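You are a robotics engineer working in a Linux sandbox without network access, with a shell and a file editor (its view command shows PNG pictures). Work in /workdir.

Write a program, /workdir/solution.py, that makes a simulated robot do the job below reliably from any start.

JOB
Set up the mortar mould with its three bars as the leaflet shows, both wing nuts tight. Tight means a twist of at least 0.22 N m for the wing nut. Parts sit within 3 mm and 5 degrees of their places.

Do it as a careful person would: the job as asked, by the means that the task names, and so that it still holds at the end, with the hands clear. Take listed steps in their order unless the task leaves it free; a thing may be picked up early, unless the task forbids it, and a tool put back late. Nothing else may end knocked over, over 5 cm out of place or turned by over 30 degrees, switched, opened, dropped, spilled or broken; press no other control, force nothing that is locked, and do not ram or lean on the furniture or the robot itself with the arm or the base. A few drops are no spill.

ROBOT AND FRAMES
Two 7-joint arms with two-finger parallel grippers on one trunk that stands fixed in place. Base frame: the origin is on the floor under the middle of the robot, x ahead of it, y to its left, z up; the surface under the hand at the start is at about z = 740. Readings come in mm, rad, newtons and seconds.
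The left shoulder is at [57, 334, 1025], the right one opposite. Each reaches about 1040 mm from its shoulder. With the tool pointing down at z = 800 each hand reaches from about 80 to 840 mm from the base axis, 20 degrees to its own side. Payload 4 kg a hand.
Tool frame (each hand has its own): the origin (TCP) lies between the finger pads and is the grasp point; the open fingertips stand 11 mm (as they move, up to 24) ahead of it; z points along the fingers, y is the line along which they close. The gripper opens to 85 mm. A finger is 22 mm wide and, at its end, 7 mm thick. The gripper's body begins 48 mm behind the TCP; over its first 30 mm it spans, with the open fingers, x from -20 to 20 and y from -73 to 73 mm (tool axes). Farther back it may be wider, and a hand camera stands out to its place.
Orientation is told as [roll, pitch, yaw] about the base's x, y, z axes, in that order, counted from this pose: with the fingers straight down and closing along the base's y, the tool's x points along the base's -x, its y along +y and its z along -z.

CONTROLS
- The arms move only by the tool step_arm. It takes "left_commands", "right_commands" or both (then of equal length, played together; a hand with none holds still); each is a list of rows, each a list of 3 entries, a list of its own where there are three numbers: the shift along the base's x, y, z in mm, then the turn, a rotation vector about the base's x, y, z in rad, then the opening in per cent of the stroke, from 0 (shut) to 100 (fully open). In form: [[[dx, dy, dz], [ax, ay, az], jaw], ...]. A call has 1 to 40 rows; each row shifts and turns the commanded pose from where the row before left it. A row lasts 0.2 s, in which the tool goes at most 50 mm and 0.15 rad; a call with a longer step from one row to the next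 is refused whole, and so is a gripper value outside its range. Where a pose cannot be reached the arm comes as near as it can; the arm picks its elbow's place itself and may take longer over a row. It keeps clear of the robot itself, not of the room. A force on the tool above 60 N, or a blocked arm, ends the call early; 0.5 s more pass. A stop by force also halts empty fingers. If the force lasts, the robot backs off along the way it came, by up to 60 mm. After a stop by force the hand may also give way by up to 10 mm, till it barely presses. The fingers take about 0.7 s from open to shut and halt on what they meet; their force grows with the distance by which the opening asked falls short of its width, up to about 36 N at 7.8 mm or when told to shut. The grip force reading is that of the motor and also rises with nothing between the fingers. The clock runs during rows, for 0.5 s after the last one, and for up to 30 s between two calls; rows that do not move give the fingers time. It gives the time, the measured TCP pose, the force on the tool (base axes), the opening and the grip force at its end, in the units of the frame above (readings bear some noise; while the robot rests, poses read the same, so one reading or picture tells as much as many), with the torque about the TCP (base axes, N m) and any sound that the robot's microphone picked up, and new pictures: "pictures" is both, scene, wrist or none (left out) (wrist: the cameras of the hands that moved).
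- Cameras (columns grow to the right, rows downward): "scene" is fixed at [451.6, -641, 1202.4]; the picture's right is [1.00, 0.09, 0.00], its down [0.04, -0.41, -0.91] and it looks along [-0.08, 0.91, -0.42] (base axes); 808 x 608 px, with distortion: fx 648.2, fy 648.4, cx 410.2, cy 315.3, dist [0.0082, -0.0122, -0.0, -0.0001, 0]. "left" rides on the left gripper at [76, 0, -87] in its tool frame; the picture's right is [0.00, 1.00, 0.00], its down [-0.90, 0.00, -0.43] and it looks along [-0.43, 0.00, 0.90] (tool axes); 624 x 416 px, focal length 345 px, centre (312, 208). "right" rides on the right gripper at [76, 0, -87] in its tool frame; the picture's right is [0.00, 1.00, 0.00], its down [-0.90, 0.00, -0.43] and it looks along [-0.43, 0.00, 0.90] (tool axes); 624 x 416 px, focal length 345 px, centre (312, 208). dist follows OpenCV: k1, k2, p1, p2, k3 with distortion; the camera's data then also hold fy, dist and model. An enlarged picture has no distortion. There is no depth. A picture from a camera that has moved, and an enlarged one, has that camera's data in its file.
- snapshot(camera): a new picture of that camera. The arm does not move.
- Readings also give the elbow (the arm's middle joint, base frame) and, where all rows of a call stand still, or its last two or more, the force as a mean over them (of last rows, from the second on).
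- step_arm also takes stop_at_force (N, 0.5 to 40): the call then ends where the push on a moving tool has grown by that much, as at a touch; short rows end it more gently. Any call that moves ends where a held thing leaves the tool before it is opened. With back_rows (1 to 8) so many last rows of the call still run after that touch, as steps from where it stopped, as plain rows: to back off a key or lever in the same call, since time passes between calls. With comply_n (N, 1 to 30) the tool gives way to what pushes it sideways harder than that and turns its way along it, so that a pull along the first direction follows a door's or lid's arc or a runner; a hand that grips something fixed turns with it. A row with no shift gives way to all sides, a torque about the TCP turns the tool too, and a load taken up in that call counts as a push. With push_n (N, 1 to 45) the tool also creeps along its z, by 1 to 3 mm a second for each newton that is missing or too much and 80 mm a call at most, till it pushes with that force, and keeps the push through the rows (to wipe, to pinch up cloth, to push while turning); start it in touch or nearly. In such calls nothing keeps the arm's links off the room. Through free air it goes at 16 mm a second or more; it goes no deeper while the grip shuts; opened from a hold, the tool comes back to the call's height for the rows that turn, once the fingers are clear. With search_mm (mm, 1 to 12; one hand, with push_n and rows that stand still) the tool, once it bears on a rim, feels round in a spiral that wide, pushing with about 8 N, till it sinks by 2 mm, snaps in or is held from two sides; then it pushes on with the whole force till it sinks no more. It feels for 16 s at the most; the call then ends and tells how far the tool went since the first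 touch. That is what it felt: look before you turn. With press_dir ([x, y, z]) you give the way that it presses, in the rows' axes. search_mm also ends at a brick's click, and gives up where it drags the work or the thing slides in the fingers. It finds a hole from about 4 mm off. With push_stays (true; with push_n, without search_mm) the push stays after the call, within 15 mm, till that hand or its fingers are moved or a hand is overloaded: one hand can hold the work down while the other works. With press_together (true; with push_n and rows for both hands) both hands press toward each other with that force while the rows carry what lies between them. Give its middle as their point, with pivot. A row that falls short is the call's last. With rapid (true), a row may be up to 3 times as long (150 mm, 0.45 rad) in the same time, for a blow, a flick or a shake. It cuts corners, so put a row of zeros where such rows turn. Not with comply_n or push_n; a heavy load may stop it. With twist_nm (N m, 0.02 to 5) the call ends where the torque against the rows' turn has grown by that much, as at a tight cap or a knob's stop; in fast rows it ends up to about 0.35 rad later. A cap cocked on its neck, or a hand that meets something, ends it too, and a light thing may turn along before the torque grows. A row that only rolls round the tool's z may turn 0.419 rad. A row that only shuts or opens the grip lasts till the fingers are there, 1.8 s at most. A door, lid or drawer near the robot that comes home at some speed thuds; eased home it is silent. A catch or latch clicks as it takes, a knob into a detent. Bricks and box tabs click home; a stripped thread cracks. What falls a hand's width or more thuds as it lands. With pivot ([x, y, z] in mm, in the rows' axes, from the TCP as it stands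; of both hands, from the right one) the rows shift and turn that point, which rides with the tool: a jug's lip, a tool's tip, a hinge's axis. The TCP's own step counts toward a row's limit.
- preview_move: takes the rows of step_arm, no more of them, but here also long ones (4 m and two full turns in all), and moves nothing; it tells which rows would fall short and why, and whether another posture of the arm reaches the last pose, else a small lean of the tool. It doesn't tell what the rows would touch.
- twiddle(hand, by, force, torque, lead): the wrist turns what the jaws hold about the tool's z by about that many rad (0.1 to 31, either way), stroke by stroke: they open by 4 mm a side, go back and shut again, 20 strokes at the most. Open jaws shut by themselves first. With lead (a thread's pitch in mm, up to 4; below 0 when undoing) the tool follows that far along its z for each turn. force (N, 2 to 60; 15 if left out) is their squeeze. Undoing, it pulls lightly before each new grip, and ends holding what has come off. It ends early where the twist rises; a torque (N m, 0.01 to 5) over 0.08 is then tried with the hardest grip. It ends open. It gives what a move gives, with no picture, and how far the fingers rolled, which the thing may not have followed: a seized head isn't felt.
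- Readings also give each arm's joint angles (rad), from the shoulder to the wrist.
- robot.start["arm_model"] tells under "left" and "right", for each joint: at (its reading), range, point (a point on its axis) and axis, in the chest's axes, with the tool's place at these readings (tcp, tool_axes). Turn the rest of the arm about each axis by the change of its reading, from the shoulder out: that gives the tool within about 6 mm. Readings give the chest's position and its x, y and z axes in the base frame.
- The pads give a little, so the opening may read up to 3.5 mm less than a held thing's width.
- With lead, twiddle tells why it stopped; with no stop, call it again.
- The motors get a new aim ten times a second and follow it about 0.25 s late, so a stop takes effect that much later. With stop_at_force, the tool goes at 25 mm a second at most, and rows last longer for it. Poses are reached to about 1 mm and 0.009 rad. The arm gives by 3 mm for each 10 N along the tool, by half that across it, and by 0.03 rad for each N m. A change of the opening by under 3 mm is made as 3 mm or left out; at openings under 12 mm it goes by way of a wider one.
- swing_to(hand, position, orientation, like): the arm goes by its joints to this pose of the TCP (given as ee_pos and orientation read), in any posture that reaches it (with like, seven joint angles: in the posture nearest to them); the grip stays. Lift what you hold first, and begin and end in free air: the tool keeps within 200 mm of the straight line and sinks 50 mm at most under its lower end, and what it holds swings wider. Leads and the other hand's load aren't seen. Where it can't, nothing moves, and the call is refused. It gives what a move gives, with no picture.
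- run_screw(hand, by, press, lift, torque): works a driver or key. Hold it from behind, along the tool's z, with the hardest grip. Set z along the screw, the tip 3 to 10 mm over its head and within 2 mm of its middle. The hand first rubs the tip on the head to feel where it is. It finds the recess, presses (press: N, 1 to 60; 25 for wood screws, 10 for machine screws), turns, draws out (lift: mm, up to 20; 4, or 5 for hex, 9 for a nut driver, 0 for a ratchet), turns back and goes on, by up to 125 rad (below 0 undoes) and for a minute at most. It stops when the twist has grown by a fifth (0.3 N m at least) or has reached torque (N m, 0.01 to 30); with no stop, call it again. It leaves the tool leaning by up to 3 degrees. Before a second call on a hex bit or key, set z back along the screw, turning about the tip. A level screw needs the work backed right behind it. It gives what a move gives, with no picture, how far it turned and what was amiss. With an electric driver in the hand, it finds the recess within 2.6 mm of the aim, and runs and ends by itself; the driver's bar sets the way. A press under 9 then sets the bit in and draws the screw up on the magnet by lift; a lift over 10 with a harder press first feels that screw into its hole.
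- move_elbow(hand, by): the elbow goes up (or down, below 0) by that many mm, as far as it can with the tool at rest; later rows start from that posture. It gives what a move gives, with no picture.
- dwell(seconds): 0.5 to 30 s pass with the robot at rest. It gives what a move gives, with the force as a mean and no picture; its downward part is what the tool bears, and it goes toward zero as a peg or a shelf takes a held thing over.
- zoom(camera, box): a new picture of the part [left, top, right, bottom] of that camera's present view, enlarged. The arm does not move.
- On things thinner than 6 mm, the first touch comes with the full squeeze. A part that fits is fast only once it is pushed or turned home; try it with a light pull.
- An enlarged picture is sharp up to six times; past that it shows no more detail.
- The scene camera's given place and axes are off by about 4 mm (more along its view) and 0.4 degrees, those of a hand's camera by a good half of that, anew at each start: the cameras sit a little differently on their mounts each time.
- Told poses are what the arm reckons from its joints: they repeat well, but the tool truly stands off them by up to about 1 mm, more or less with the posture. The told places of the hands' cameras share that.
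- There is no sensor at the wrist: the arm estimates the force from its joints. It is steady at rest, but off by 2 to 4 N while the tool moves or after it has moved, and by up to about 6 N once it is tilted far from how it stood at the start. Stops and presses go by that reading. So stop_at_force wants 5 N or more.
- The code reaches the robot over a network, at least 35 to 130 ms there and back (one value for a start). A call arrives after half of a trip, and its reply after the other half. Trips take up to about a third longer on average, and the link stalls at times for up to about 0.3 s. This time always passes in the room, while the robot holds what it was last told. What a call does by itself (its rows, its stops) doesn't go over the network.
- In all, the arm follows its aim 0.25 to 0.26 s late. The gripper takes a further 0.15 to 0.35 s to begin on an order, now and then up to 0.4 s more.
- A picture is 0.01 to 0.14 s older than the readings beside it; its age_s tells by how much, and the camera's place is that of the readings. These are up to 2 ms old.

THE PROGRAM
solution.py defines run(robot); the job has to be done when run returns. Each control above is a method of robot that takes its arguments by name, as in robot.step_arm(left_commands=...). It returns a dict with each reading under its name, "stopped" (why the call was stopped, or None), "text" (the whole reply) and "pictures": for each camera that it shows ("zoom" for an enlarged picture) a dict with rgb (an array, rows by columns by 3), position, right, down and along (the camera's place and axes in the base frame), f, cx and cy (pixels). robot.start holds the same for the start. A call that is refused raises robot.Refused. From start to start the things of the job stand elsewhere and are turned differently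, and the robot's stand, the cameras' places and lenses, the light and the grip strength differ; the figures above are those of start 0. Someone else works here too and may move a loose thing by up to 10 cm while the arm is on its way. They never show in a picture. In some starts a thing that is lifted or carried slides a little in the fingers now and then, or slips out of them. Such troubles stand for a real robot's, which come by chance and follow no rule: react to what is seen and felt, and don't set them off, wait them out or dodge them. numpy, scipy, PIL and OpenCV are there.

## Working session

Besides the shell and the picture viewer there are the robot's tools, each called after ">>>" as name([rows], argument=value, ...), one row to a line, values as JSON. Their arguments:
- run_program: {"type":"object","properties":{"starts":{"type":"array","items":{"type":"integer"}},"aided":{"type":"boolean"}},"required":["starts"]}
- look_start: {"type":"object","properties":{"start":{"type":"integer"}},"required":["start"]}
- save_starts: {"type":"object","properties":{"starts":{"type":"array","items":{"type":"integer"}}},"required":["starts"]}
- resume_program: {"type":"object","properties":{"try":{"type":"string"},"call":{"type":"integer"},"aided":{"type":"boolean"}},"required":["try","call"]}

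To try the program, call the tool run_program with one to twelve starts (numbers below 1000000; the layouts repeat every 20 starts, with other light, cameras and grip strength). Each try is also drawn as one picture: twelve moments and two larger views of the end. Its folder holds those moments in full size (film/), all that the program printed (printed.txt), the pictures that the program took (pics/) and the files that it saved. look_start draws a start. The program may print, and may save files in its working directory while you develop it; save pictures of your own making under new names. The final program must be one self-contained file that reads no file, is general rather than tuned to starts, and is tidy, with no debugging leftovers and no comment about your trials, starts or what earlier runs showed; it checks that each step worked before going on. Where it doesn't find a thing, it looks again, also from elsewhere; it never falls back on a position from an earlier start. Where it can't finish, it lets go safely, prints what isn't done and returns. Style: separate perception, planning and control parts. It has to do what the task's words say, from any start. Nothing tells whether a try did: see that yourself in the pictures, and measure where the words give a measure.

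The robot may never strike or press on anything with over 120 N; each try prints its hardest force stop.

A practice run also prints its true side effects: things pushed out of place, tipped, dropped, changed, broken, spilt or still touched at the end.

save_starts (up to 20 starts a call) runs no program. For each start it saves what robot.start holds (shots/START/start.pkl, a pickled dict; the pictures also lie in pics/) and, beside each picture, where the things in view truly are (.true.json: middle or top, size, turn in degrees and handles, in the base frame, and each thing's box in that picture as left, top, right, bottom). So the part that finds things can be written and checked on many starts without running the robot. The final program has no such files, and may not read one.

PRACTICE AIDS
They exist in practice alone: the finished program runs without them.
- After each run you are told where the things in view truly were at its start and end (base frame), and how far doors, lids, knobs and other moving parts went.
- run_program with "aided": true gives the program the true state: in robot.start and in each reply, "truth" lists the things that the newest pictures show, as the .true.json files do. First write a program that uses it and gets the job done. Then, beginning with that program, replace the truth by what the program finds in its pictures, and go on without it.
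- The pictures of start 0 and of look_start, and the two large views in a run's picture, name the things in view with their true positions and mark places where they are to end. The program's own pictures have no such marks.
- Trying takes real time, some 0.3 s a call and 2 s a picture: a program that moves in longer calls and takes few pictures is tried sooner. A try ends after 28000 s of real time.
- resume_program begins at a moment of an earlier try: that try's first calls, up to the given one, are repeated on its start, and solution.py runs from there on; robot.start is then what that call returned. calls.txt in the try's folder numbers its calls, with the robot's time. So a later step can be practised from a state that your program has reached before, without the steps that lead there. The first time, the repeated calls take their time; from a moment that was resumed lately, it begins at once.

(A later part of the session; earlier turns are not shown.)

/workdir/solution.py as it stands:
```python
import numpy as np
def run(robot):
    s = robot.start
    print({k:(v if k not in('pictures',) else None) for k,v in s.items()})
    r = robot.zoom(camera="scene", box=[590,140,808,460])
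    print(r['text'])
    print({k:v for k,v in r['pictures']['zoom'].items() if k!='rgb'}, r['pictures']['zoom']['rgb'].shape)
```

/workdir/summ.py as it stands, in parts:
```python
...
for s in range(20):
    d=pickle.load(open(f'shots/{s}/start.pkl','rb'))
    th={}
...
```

```bash
cd /workdir; mkdir -p dev; cat > dev/lib0.py <<'EOF'
import numpy as np, cv2, pickle
from scipy.spatial.transform import Rotation as Rot
R0=np.diag([-1.,1.,-1.])
CAMP=np.array([76.,0,-87.])
def rot(rpy): return Rot.from_euler('xyz',rpy).as_matrix()@R0
def rpy(R): return Rot.from_matrix(R@R0).as_euler('xyz')
def Rz(a): return Rot.from_rotvec([0,0,a]).as_matrix()
def Ry(a): return Rot.from_rotvec([0,a,0]).as_matrix()
def Rx(a): return Rot.from_rotvec([a,0,0]).as_matrix()
class Arm:
    def __init__(s,robot,hand):
        s.r=robot;s.h=hand;s.upd(robot.start);s.jaw=100
        s.cp=s.p.copy();s.cR=s.R.copy()
    def upd(s,r):
        s.last=r
        s.p=np.array(r[s.h+'_ee_pos'],float);s.R=rot(r[s.h+'_orientation'])
    def go(s,p=None,R=None,jaw=None,v=45,w=0.14,hold=0,**kw):
        p=s.cp if p is None else np.array(p,float);R=s.cR if R is None else R
        if jaw is not None:s.jaw=jaw
        d=p-s.cp;a=Rot.from_matrix(R@s.cR.T).as_rotvec()
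        n=max(1,int(np.ceil(max(np.linalg.norm(d)/v,np.linalg.norm(a)/w))))
        rows=[[list(d/n),list(a/n),s.jaw]]*n+[[[0,0,0],[0,0,0],s.jaw]]*hold
        while rows:
            k=dict(kw)
            if len(rows)>40:k.pop('pictures',None)
            r=s.r.step_arm(**{s.h+'_commands':rows[:40]},**k);rows=rows[40:]
            s.upd(r)
            if r['stopped']:
                print('stopped',r['stopped']);s.cp=s.p.copy();s.cR=s.R.copy();return r
        s.cp=p;s.cR=R
        e=np.linalg.norm(s.p-p)
        if e>2:print('off by',s.p-p, r['text'])
        return r
    def aim(s,target,dist,R,**kw):
        al=R@np.array([-0.43,0,0.9028])
        cam=np.array(target)-al*dist
        return s.go(cam-R@CAMP,R,**kw)
EOF
cat dev/lib0.py > solution.py; cat >> solution.py <<'EOF'
def run(robot):
    L=Arm(robot,'left')
    R=Rz(np.radians(9))@Ry(np.radians(-40))@R0
    r=L.aim([800,232,890],400,R,pictures='wrist')
    print(r['text'])
    R=Rz(np.radians(9))@Ry(np.radians(-48))@R0
    r=L.aim([830,236,990],380,R,pictures='wrist')
    for box in ([100,0,312,140],[312,0,524,140],[100,120,312,260],[312,120,524,260]):
        robot.zoom(camera='left',box=box)
EOF
```

```text
(no output)
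```

>>> run_program(starts=[0])

```text
start 0: the program ran to its end; ended at 3 s after 6 calls; force stops 0; side effects: none; picture: runs/003_start0/film.png
truly, at the start (base frame, mm): mould base middle [516.0, 250.0, 788.0], turned -84.0 degrees; grooved wall middle [373.0, 548.0, 760.0], turned -71.0 degrees; grooved wall middle [444.0, 570.0, 760.0], turned -94.0 degrees; brass divider middle [323.0, 109.0, 766.0], turned -89.0 degrees; brass divider middle [324.0, 65.0, 766.0], turned -89.0 degrees; brass divider middle [324.0, 21.0, 766.0], turned -89.0 degrees; brass divider middle [325.0, -23.0, 766.0], turned -89.0 degrees; red hopper frame middle [610.0, 574.0, 748.0], turned -88.0 degrees; blue bar guide middle [419.0, 248.0, 746.0], turned -90.0 degrees; black collared bar middle [595.0, -29.0, 788.0], turned -97.0 degrees; yellow collared bar middle [588.0, -83.0, 788.0], turned -97.0 degrees; black collared bar middle [602.0, 26.0, 788.0], turned -97.0 degrees; wing nut middle [391.0, 83.0, 748.0], turned 108.0 degrees; wing nut middle [370.0, -115.0, 748.0], turned -126.0 degrees; bar holder middle [595.0, -29.0, 756.0], turned -97.0 degrees; leaflet middle [825.0, 236.0, 873.0], turned -81.0 degrees
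truly, at the end (base frame, mm): mould base middle [516.0, 250.0, 788.0], turned -84.0 degrees; grooved wall middle [373.0, 548.0, 760.0], turned -71.0 degrees; grooved wall middle [444.0, 570.0, 760.0], turned -94.0 degrees; brass divider middle [323.0, 109.0, 766.0], turned -89.0 degrees; brass divider middle [324.0, 65.0, 766.0], turned -89.0 degrees; brass divider middle [324.0, 21.0, 766.0], turned -89.0 degrees; brass divider middle [325.0, -23.0, 766.0], turned -89.0 degrees; red hopper frame middle [610.0, 574.0, 748.0], turned -88.0 degrees; blue bar guide middle [419.0, 248.0, 746.0], turned -90.0 degrees; black collared bar middle [595.0, -29.0, 788.0], turned -97.0 degrees; yellow collared bar middle [588.0, -83.0, 788.0], turned -97.0 degrees; black collared bar middle [602.0, 26.0, 788.0], turned -97.0 degrees; wing nut middle [391.0, 83.0, 748.0], turned 108.0 degrees; wing nut middle [370.0, -115.0, 748.0], turned -126.0 degrees; bar holder middle [595.0, -29.0, 756.0], turned -97.0 degrees; leaflet middle [825.0, 236.0, 873.0], turned -81.0 degrees
time: 2.1
left_ee_pos: [553.4, 192.8, 1038.4]
left_orientation: [0.002, -0.698, 0.155]
left_ft_force: [0.2, 0.7, 0.3]
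left_moment: [0.06, 0.0, 0.02]
left_opening: 85.3
left_finger_force: 0.1
left_joint angles: [-0.312, 0.339, -1.056, 1.922, 1.155, 0.86, 1.618]
left_elbow: [185.1, 380.2, 1424.0]
right_ee_pos: [527.6, -131.0, 1019.6]
right_orientation: [0.0, -0.002, -0.002]
right_ft_force: [-0.4, 0.1, -0.6]
right_moment: [0.05, -0.06, 0.0]
right_opening: 85.3
right_finger_force: 0.1
right_joint angles: [0.019, 0.59, -0.695, 1.267, 0.368, 1.408, 2.456]
right_elbow: [291.0, -332.9, 1377.0]
left joints allow a turn about the tool's z of: [1.571, -4.887]
chest position: [-0.1, 0.1, 1024.8]
chest axes: [[1.0, 0.0, 0.0], [0.0, 1.0, 0.0], [0.0, 0.0, 1.0]]
```

```bash
cd /workdir; ls runs/003_start0/pics; cat runs/003_start0/calls.txt | cut -c1-300; cat > dev/mont.py <<'EOF'
import sys,cv2,numpy as np
def mont(out,ims,cols=2,w=None):
    ims=[cv2.imread(i) if isinstance(i,str) else i for i in ims]
    if w: ims=[cv2.resize(i,(w,int(i.shape[0]*w/i.shape[1])),interpolation=cv2.INTER_AREA if i.shape[1]>w else cv2.INTER_CUBIC) for i in ims]
    H=max(i.shape[0] for i in ims);W=max(i.shape[1] for i in ims)
    rows=(len(ims)+cols-1)//cols
    o=np.zeros((rows*H,cols*W,3),np.uint8)
    for k,i in enumerate(ims):
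        o[k//cols*H:k//cols*H+i.shape[0],k%cols*W:k%cols*W+i.shape[1]]=i
    cv2.imwrite(out,o)
if __name__=='__main__':
    mont(sys.argv[1],sys.argv[4:],int(sys.argv[2]),int(sys.argv[3]) or None)
EOF
python3 - <<'EOF'
import sys;sys.path.insert(0,'/workdir/dev')
from mont import *;import glob
f=sorted(glob.glob('/workdir/runs/003_start0/pics/00[1-9]*.png'))
mont('/workdir/pics/m.png',[cv2.imread(x)[::-1,::-1] for x in f],2)
EOF
```

```text
000_left.json
000_left.png
000_right.json
000_right.png
000_scene.json
000_scene.png
001_left.json
001_left.png
002_left.json
002_left.png
003_zoom.json
003_zoom.png
004_zoom.json
004_zoom.png
005_zoom.json
005_zoom.png
006_zoom.json
006_zoom.png
1 2.1 s step_arm
2 3.0 s step_arm
3 3.1 s zoom
4 3.2 s zoom
5 3.2 s zoom
6 3.3 s zoom
```

View /workdir/pics/m.png

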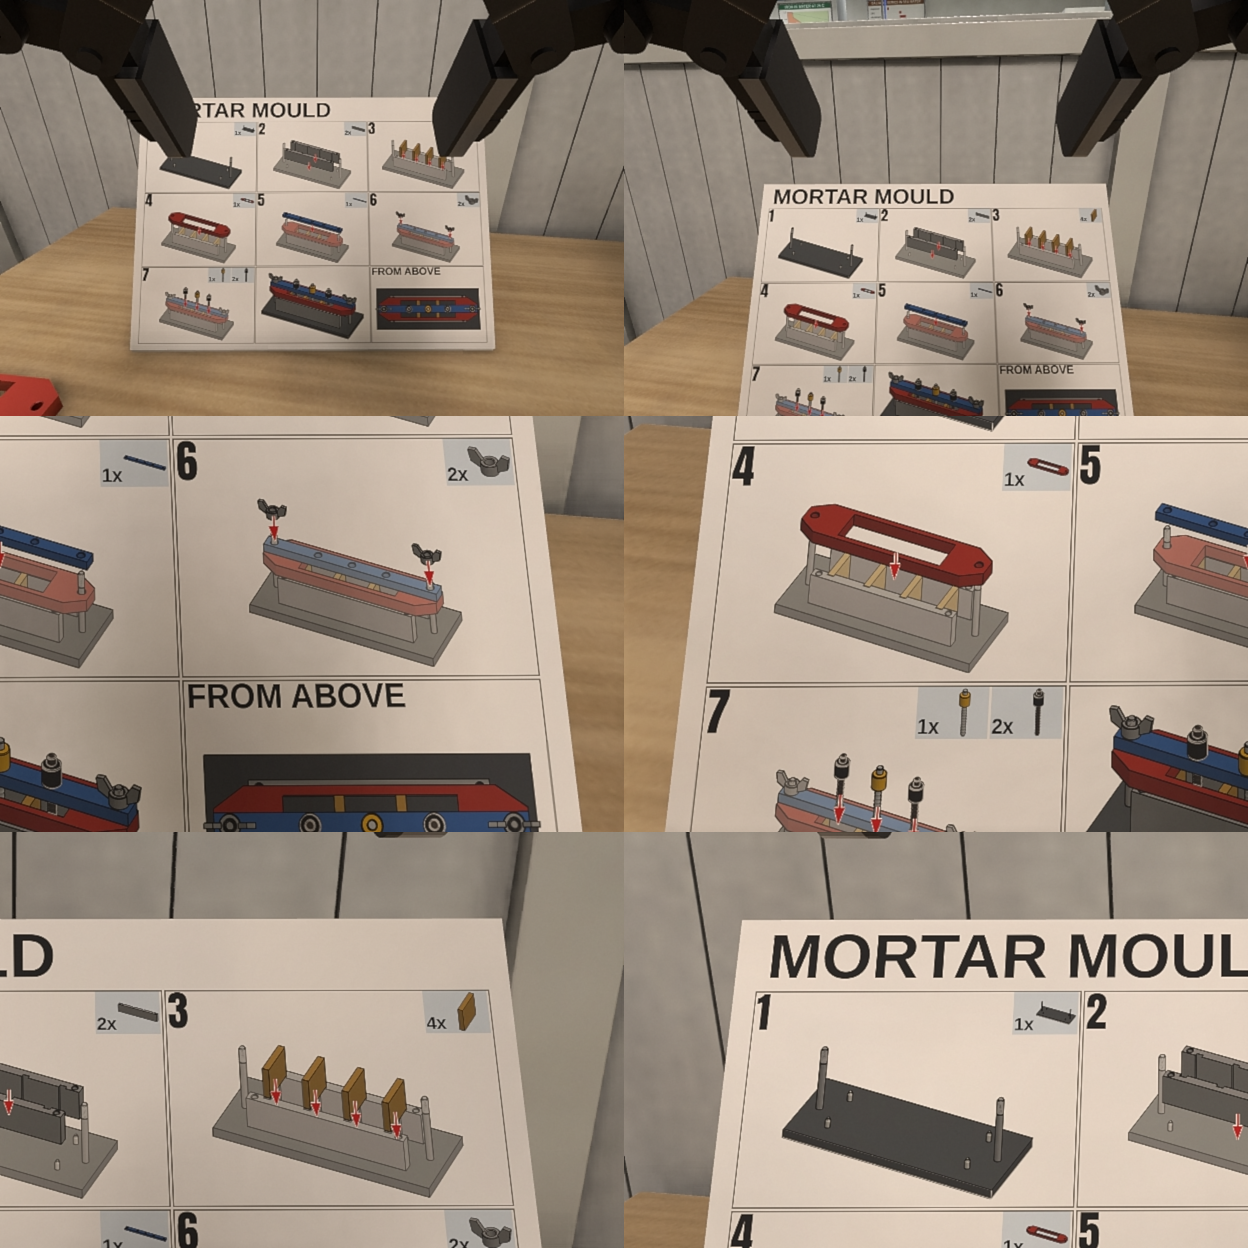

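```bash
cd /workdir; python3 - <<'EOF'
import sys;sys.path.insert(0,'/workdir/dev')
from mont import *;import glob,pickle
for k in range(2):
    ims=[]
    for s in range(k*10,k*10+10):
        d=pickle.load(open(f'shots/{s}/start.pkl','rb'))
        im=d['pictures']['scene']['rgb'][:,:,::-1].copy()
        cv2.putText(im,str(s),(10,40),0,1.4,(0,255,255),3)
        ims.append(im)
    mont(f'/workdir/pics/m{k}.png',ims,3,620)
EOF
```

```text
(no output)
```

View /workdir/pics/m0.png

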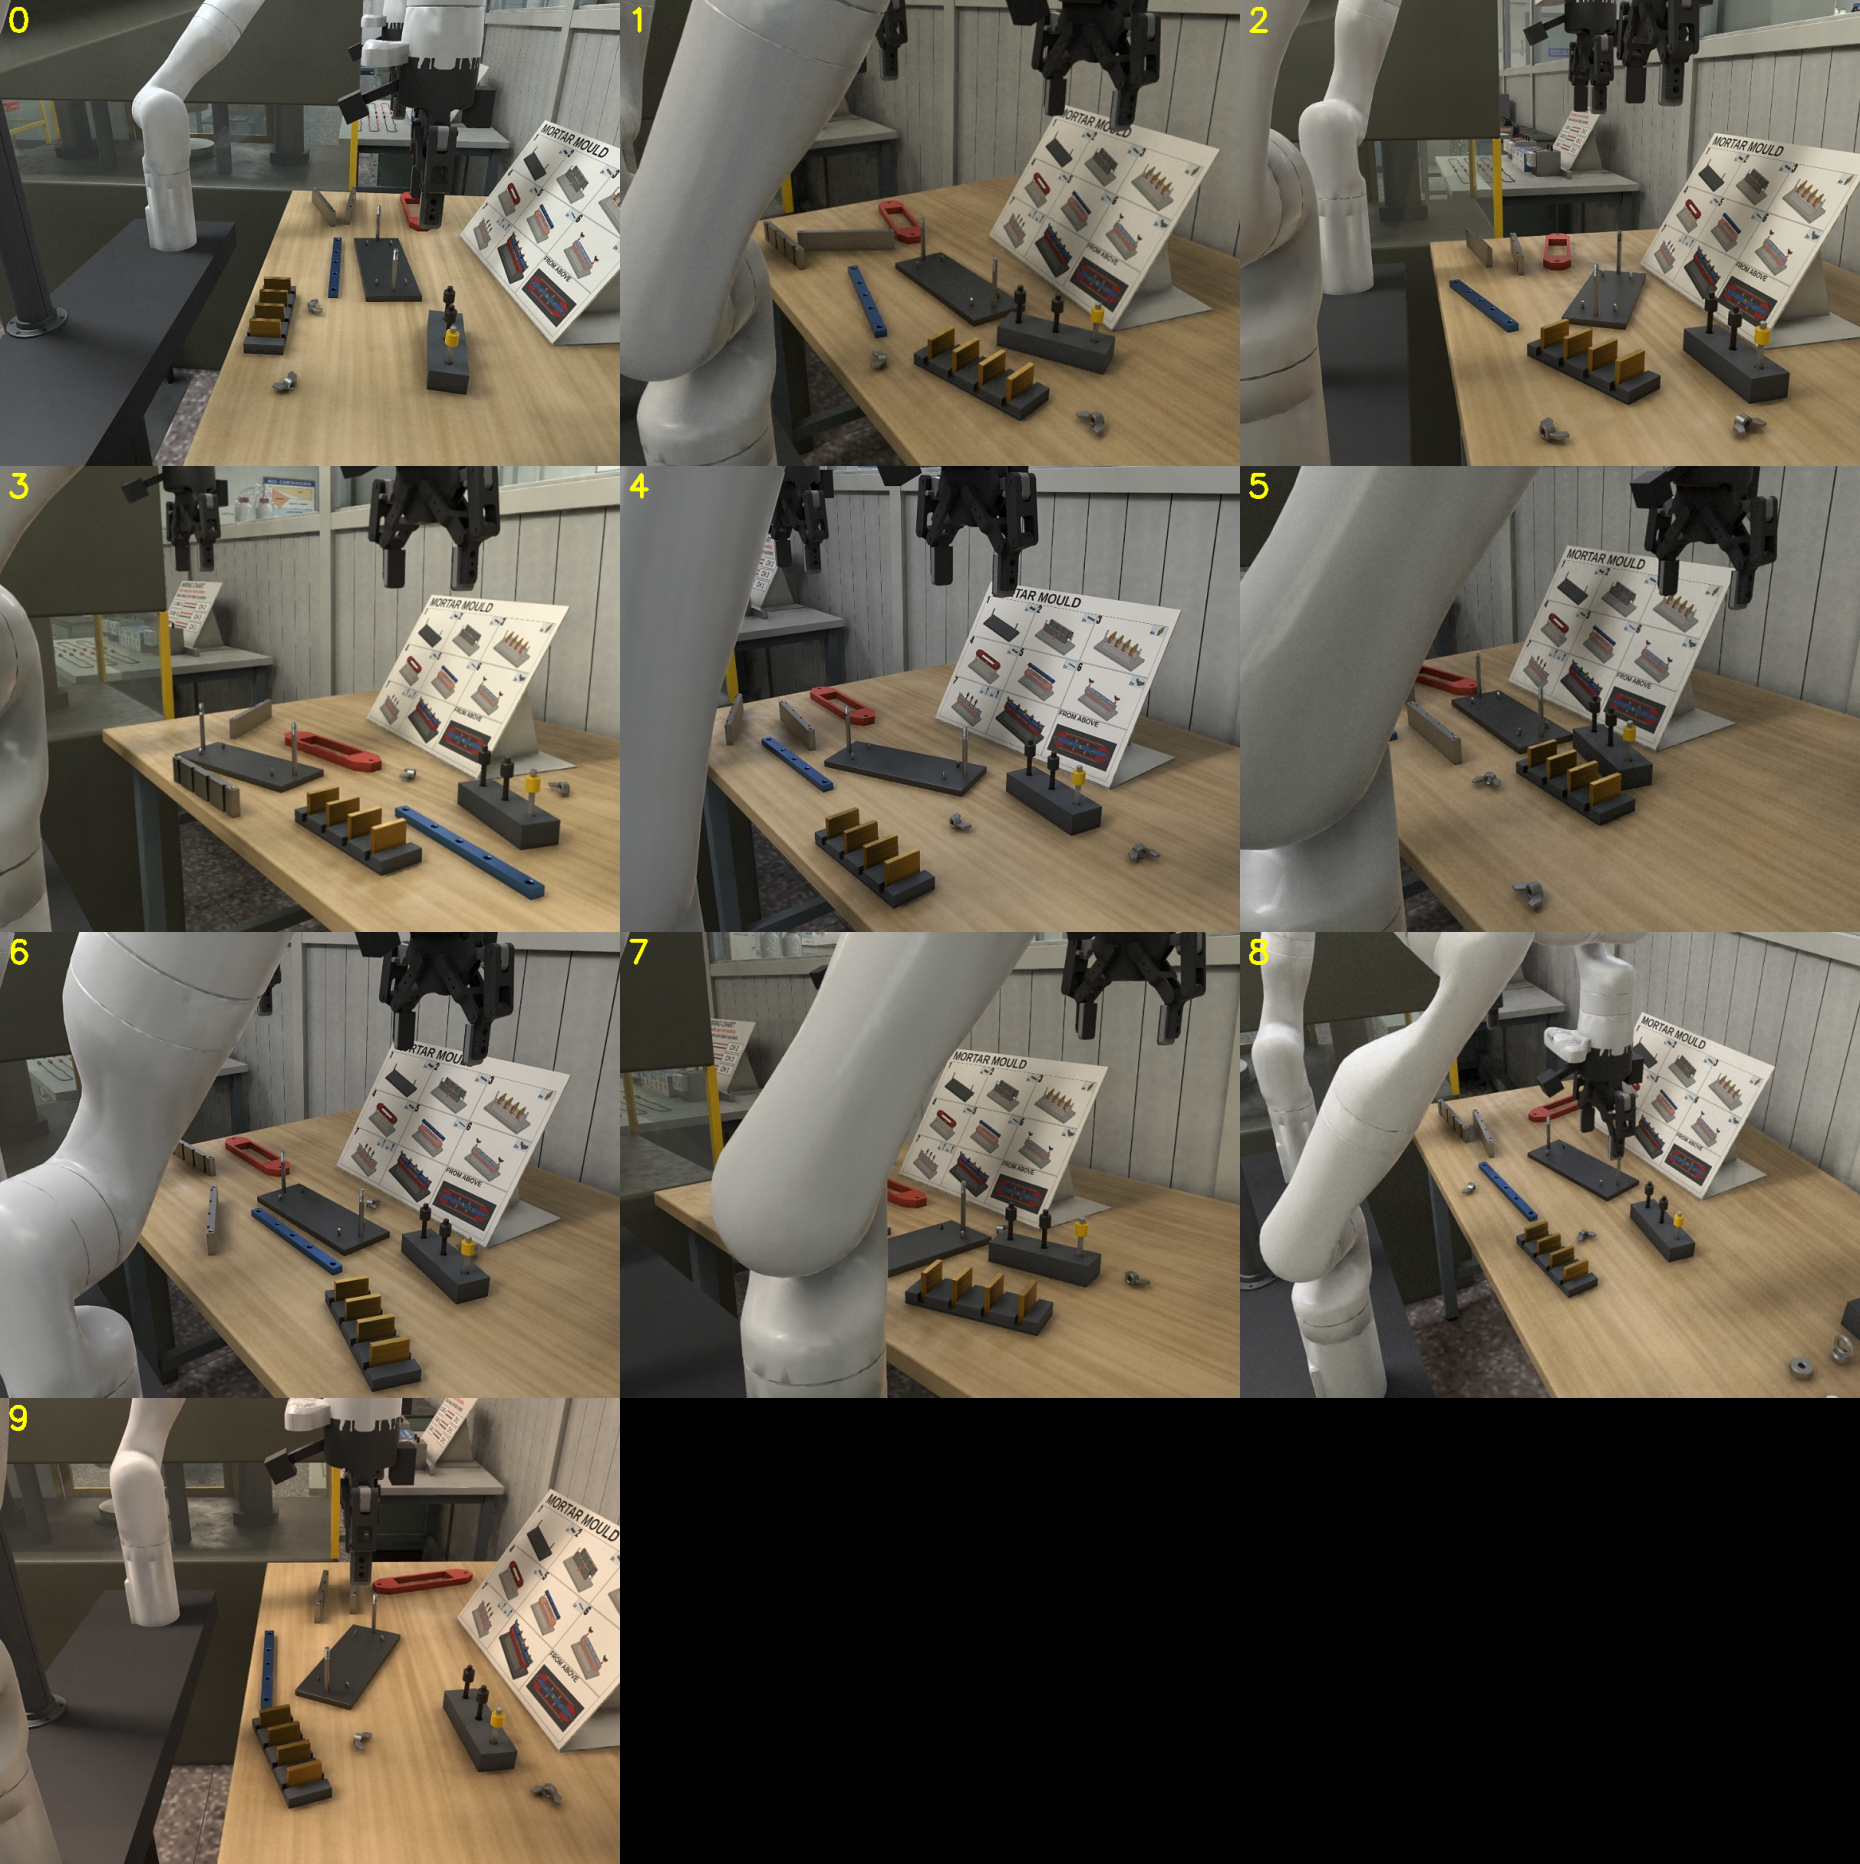

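View /workdir/pics/m1.png

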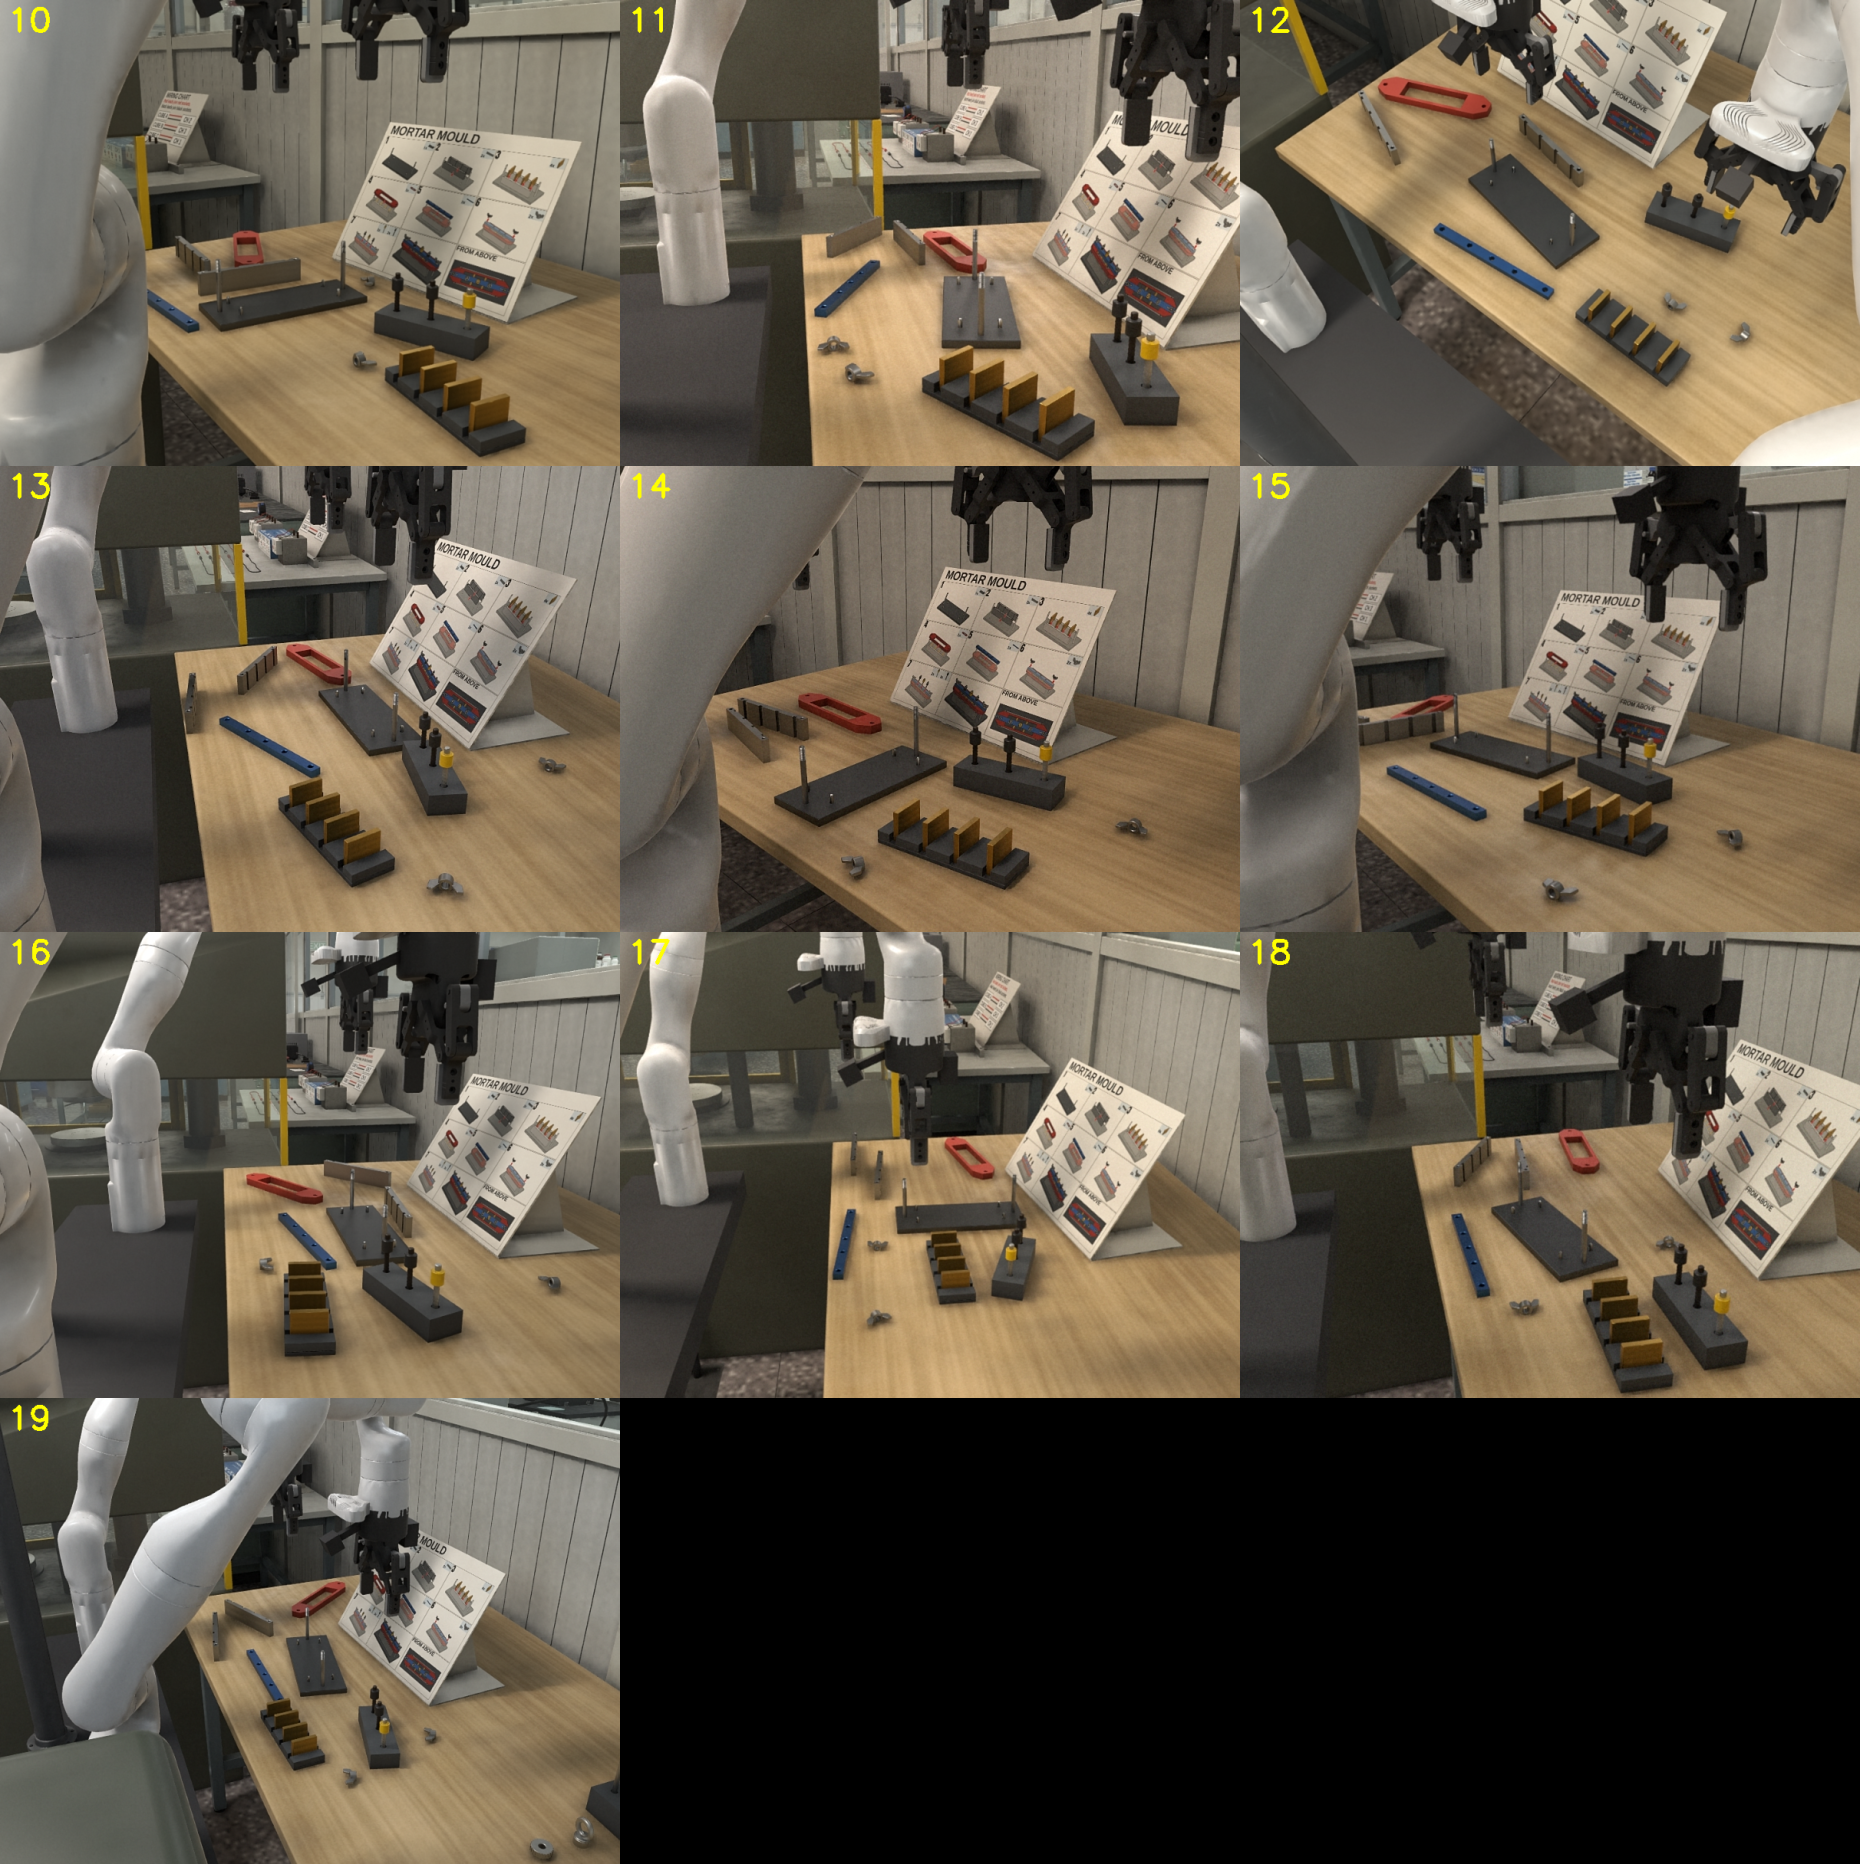

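```bash
cd /workdir; cat dev/lib0.py > solution.py; cat >> solution.py <<'EOF'
def px(pic,P):
    d=np.array(P)-pic['position'];z=d@pic['along']
    return np.array([pic['cx']+pic['f']*(d@pic['right'])/z,pic['cy']+pic['f']*(d@pic['down'])/z])
def zm(robot,h,pic,P,w):
    u=px(pic,P);hh=w*2/3
    b=[u[0]-w/2,u[1]-hh/2,u[0]+w/2,u[1]+hh/2]
    return robot.zoom(camera=h,box=[int(round(x)) for x in b])
def run(robot):
    L=Arm(robot,'left');Rr=Arm(robot,'right')
    Rr.go([450,-400,1100])
    R=Rz(np.radians(9))@Ry(np.radians(-28))@R0
    r=L.aim([830,236,930],380,R,pictures='wrist')
    pic=r['pictures']['left']
    for box in ([240,85,384,181],[240,10,384,106],[120,10,264,106],[360,10,504,106]):
        robot.zoom(camera='left',box=box)
    R=Ry(np.radians(20))@R0
    for P,d,w in (([516,250,750],330,330),([410,560,760],280,330),([610,574,756],300,330),([419,248,752],300,330),([324,43,770],260,300),([595,-29,790],260,260),([391,83,748],200,104)):
        L.go(L.cp+[0,0,40])
        r=L.aim(np.array(P)+[20,0,0],d,R,pictures='wrist')
        zm(robot,'left',r['pictures']['left'],P,w)
EOF
```

```text
(no output)
```

>>> run_program(starts=[0])

```text
start 0: the program crashed; ended at 20 s after 21 calls; force stops 0; side effects: none; picture: runs/004_start0/film.png
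truly, at the start (base frame, mm): mould base middle [516.0, 250.0, 788.0], turned -84.0 degrees; grooved wall middle [373.0, 548.0, 760.0], turned -71.0 degrees; grooved wall middle [444.0, 570.0, 760.0], turned -94.0 degrees; brass divider middle [323.0, 109.0, 766.0], turned -89.0 degrees; brass divider middle [324.0, 65.0, 766.0], turned -89.0 degrees; brass divider middle [324.0, 21.0, 766.0], turned -89.0 degrees; brass divider middle [325.0, -23.0, 766.0], turned -89.0 degrees; red hopper frame middle [610.0, 574.0, 748.0], turned -88.0 degrees; blue bar guide middle [419.0, 248.0, 746.0], turned -90.0 degrees; black collared bar middle [595.0, -29.0, 788.0], turned -97.0 degrees; yellow collared bar middle [588.0, -83.0, 788.0], turned -97.0 degrees; black collared bar middle [602.0, 26.0, 788.0], turned -97.0 degrees; wing nut middle [391.0, 83.0, 748.0], turned 108.0 degrees; wing nut middle [370.0, -115.0, 748.0], turned -126.0 degrees; bar holder middle [595.0, -29.0, 756.0], turned -97.0 degrees; leaflet middle [825.0, 236.0, 873.0], turned -81.0 degrees
truly, at the end (base frame, mm): mould base middle [516.0, 250.0, 788.0], turned -84.0 degrees; grooved wall middle [373.0, 548.0, 760.0], turned -71.0 degrees; brass divider middle [323.0, 109.0, 766.0], turned -89.0 degrees; brass divider middle [324.0, 65.0, 766.0], turned -89.0 degrees; brass divider middle [324.0, 21.0, 766.0], turned -89.0 degrees; brass divider middle [325.0, -23.0, 766.0], turned -89.0 degrees; red hopper frame middle [610.0, 574.0, 748.0], turned -88.0 degrees; blue bar guide middle [419.0, 248.0, 746.0], turned -90.0 degrees; black collared bar middle [595.0, -29.0, 788.0], turned -97.0 degrees; yellow collared bar middle [588.0, -83.0, 788.0], turned -97.0 degrees; black collared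 bar middle [602.0, 26.0, 788.0], turned -97.0 degrees; wing nut middle [391.0, 83.0, 748.0], turned 108.0 degrees; wing nut middle [370.0, -115.0, 748.0], turned -126.0 degrees; divider holder middle [324.0, 43.0, 749.0], turned -89.0 degrees; bar holder middle [595.0, -29.0, 756.0], turned -97.0 degrees; steel thumb nut middle [615.0, -405.0, 747.0], turned -90.0 degrees
osition: [-0.1, 0.1, 1024.8]
chest axes: [[1.0, 0.0, 0.0], [0.0, 1.0, 0.0], [0.0, 0.0, 1.0]]
off by [-100.77327425   -8.7         -18.680159  ] time: 18.1
left_ee_pos: [351.3, 239.3, 964.2]
left_orientation: [0.007, 0.339, 0.007]
left_ft_force: [1.0, 0.1, -1.1]
left_moment: [0.14, 0.27, -0.04]
left_opening: 85.3
left_finger_force: 0.1
left_joint angles: [-0.593, 0.867, -1.524, 1.766, 0.583, 1.573, 2.063]
left_elbow: [316.0, 517.0, 1301.9]
right_ee_pos: [450.6, -399.2, 1099.8]
right_orientation: [0.0, -0.002, 0.0]
right_ft_force: [1.1, -0.8, 0.5]
right_moment: [0.15, 0.28, -0.04]
right_opening: 85.3
right_finger_force: 0.0
right_joint angles: [-0.855, 0.321, -0.948, 1.44, 0.26, 1.511, 3.058]
right_elbow: [138.1, -432.1, 1425.9]
left joints allow a turn about the tool's z of: [1.571, -6.109]
chest position: [-0.1, 0.1, 1024.8]
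chest axes: [[1.0, 0.0, 0.0], [0.0, 1.0, 0.0], [0.0, 0.0, 1.0]]
off by [-101.98495591   -8.5         -18.86323261] time: 20.0
left_ee_pos: [258.9, 34.5, 902.2]
left_orientation: [0.011, 0.342, 0.006]
left_ft_force: [-1.1, 2.3, 0.1]
left_moment: [-0.18, -0.02, 0.21]
left_opening: 85.3
left_finger_force: 0.1
left_joint angles: [0.03, 0.904, -1.33, 1.799, 0.576, 1.248, 1.616]
left_elbow: [387.0, 329.8, 1290.2]
right_ee_pos: [450.6, -399.3, 1099.8]
right_orientation: [0.0, -0.002, -0.002]
right_ft_force: [0.6, -0.9, 0.2]
right_moment: [-0.01, 0.24, -0.01]
right_opening: 85.3
right_finger_force: 0.1
right_joint angles: [-0.855, 0.321, -0.948, 1.44, 0.26, 1.511, 3.058]
right_elbow: [138.1, -432.1, 1425.9]
left joints allow a turn about the tool's z of: [2.094, -6.283]
chest position: [-0.1, 0.1, 1024.8]
chest axes: [[1.0, -0.0001, 0.0], [0.0001, 1.0, 0.0], [0.0, 0.0, 1.0]]
Traceback (most recent call last):
  File "solution.py", line 57, in run
    zm(robot,'left',r['pictures']['left'],P,w)
    ~~^^^^^^^^^^^^^^^^^^^^^^^^^^^^^^^^^^^^^^^^
  File "solution.py", line 44, in zm
    return robot.zoom(camera=h,box=[int(round(x)) for x in b])
           ~~~~~~~~~~^^^^^^^^^^^^^^^^^^^^^^^^^^^^^^^^^^^^^^^^^
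Refused: 422 is not a number from 0 to 416
```

```bash
cd /workdir; cut -c1-200 runs/004_start0/printed.txt | head -30; ls runs/004_start0/pics/*.png; python3 - <<'EOF'
import sys;sys.path.insert(0,'/workdir/dev')
from mont import *;import glob
f=sorted(glob.glob('/workdir/runs/004_start0/pics/0*zoom.png'))
mont('/workdir/pics/m.png',[cv2.imread(x)[::-1,::-1] for x in f],2)
EOF
```

```text
off by [-99.47327425  -8.8         11.619841  ] time: 13.2
left_ee_pos: [543.6, 565.2, 958.5]
left_orientation: [-0.002, 0.351, 0.002]
left_ft_force: [0.1, -0.2, 0.5]
left_moment: [0.18, -0.12, 0.21]
left_opening: 85.3
left_finger_force: 0.1
left_joint angles: [-0.721, 1.152, -1.344, 0.805, 1.087, 2.054, 3.063]
left_elbow: [339.9, 590.0, 1201.2]
left hand out of reach, approached as far as the arm can: row 3 (row 3: joint 6, 7 at its end (1 is at the shoulder); short by 21.0 mm and 0.0 rad)
right_ee_pos: [450.5, -399.3, 1099.8]
right_orientation: [0.0, -0.002, -0.002]
right_ft_force: [0.8, -0.3, -0.2]
right_moment: [0.12, 0.28, -0.11]
right_opening: 85.3
right_finger_force: 0.1
right_joint angles: [-0.855, 0.321, -0.948, 1.44, 0.26, 1.511, 3.058]
right_elbow: [138.1, -432.1, 1425.9]
left joints allow a turn about the tool's z of: [0.0, -6.283]
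chest position: [-0.1, 0.1, 1024.8]
chest axes: [[1.0, -0.0001, 0.0], [0.0001, 1.0, 0.0], [0.0, 0.0, 1.0]]
off by [-100.97327425   -8.5         -18.780159  ] time: 14.7
left_ee_pos: [542.1, 565.5, 968.1]
left_orientation: [0.009, 0.342, 0.007]
left_ft_force: [-0.2, 1.1, 0.5]
left_moment: [-0.07, -0.09, -0.18]
left_opening: 85.3
left_finger_force: 0.1
left_joint angles: [-0.723, 1.134, -1.344, 0.81, 1.084, 2.058, 3.06]
left_elbow: [337.0, 588.0, 1208.1]
runs/004_start0/pics/000_left.png
runs/004_start0/pics/000_right.png
runs/004_start0/pics/000_scene.png
runs/004_start0/pics/002_left.png
runs/004_start0/pics/003_zoom.png
runs/004_start0/pics/004_zoom.png
runs/004_start0/pics/005_zoom.png
runs/004_start0/pics/006_zoom.png
runs/004_start0/pics/009_left.png
runs/004_start0/pics/010_zoom.png
runs/004_start0/pics/012_left.png
runs/004_start0/pics/014_zoom.png
runs/004_start0/pics/016_left.png
runs/004_start0/pics/017_zoom.png
runs/004_start0/pics/019_left.png
runs/004_start0/pics/021_zoom.png
runs/004_start0/pics/023_left.png
```

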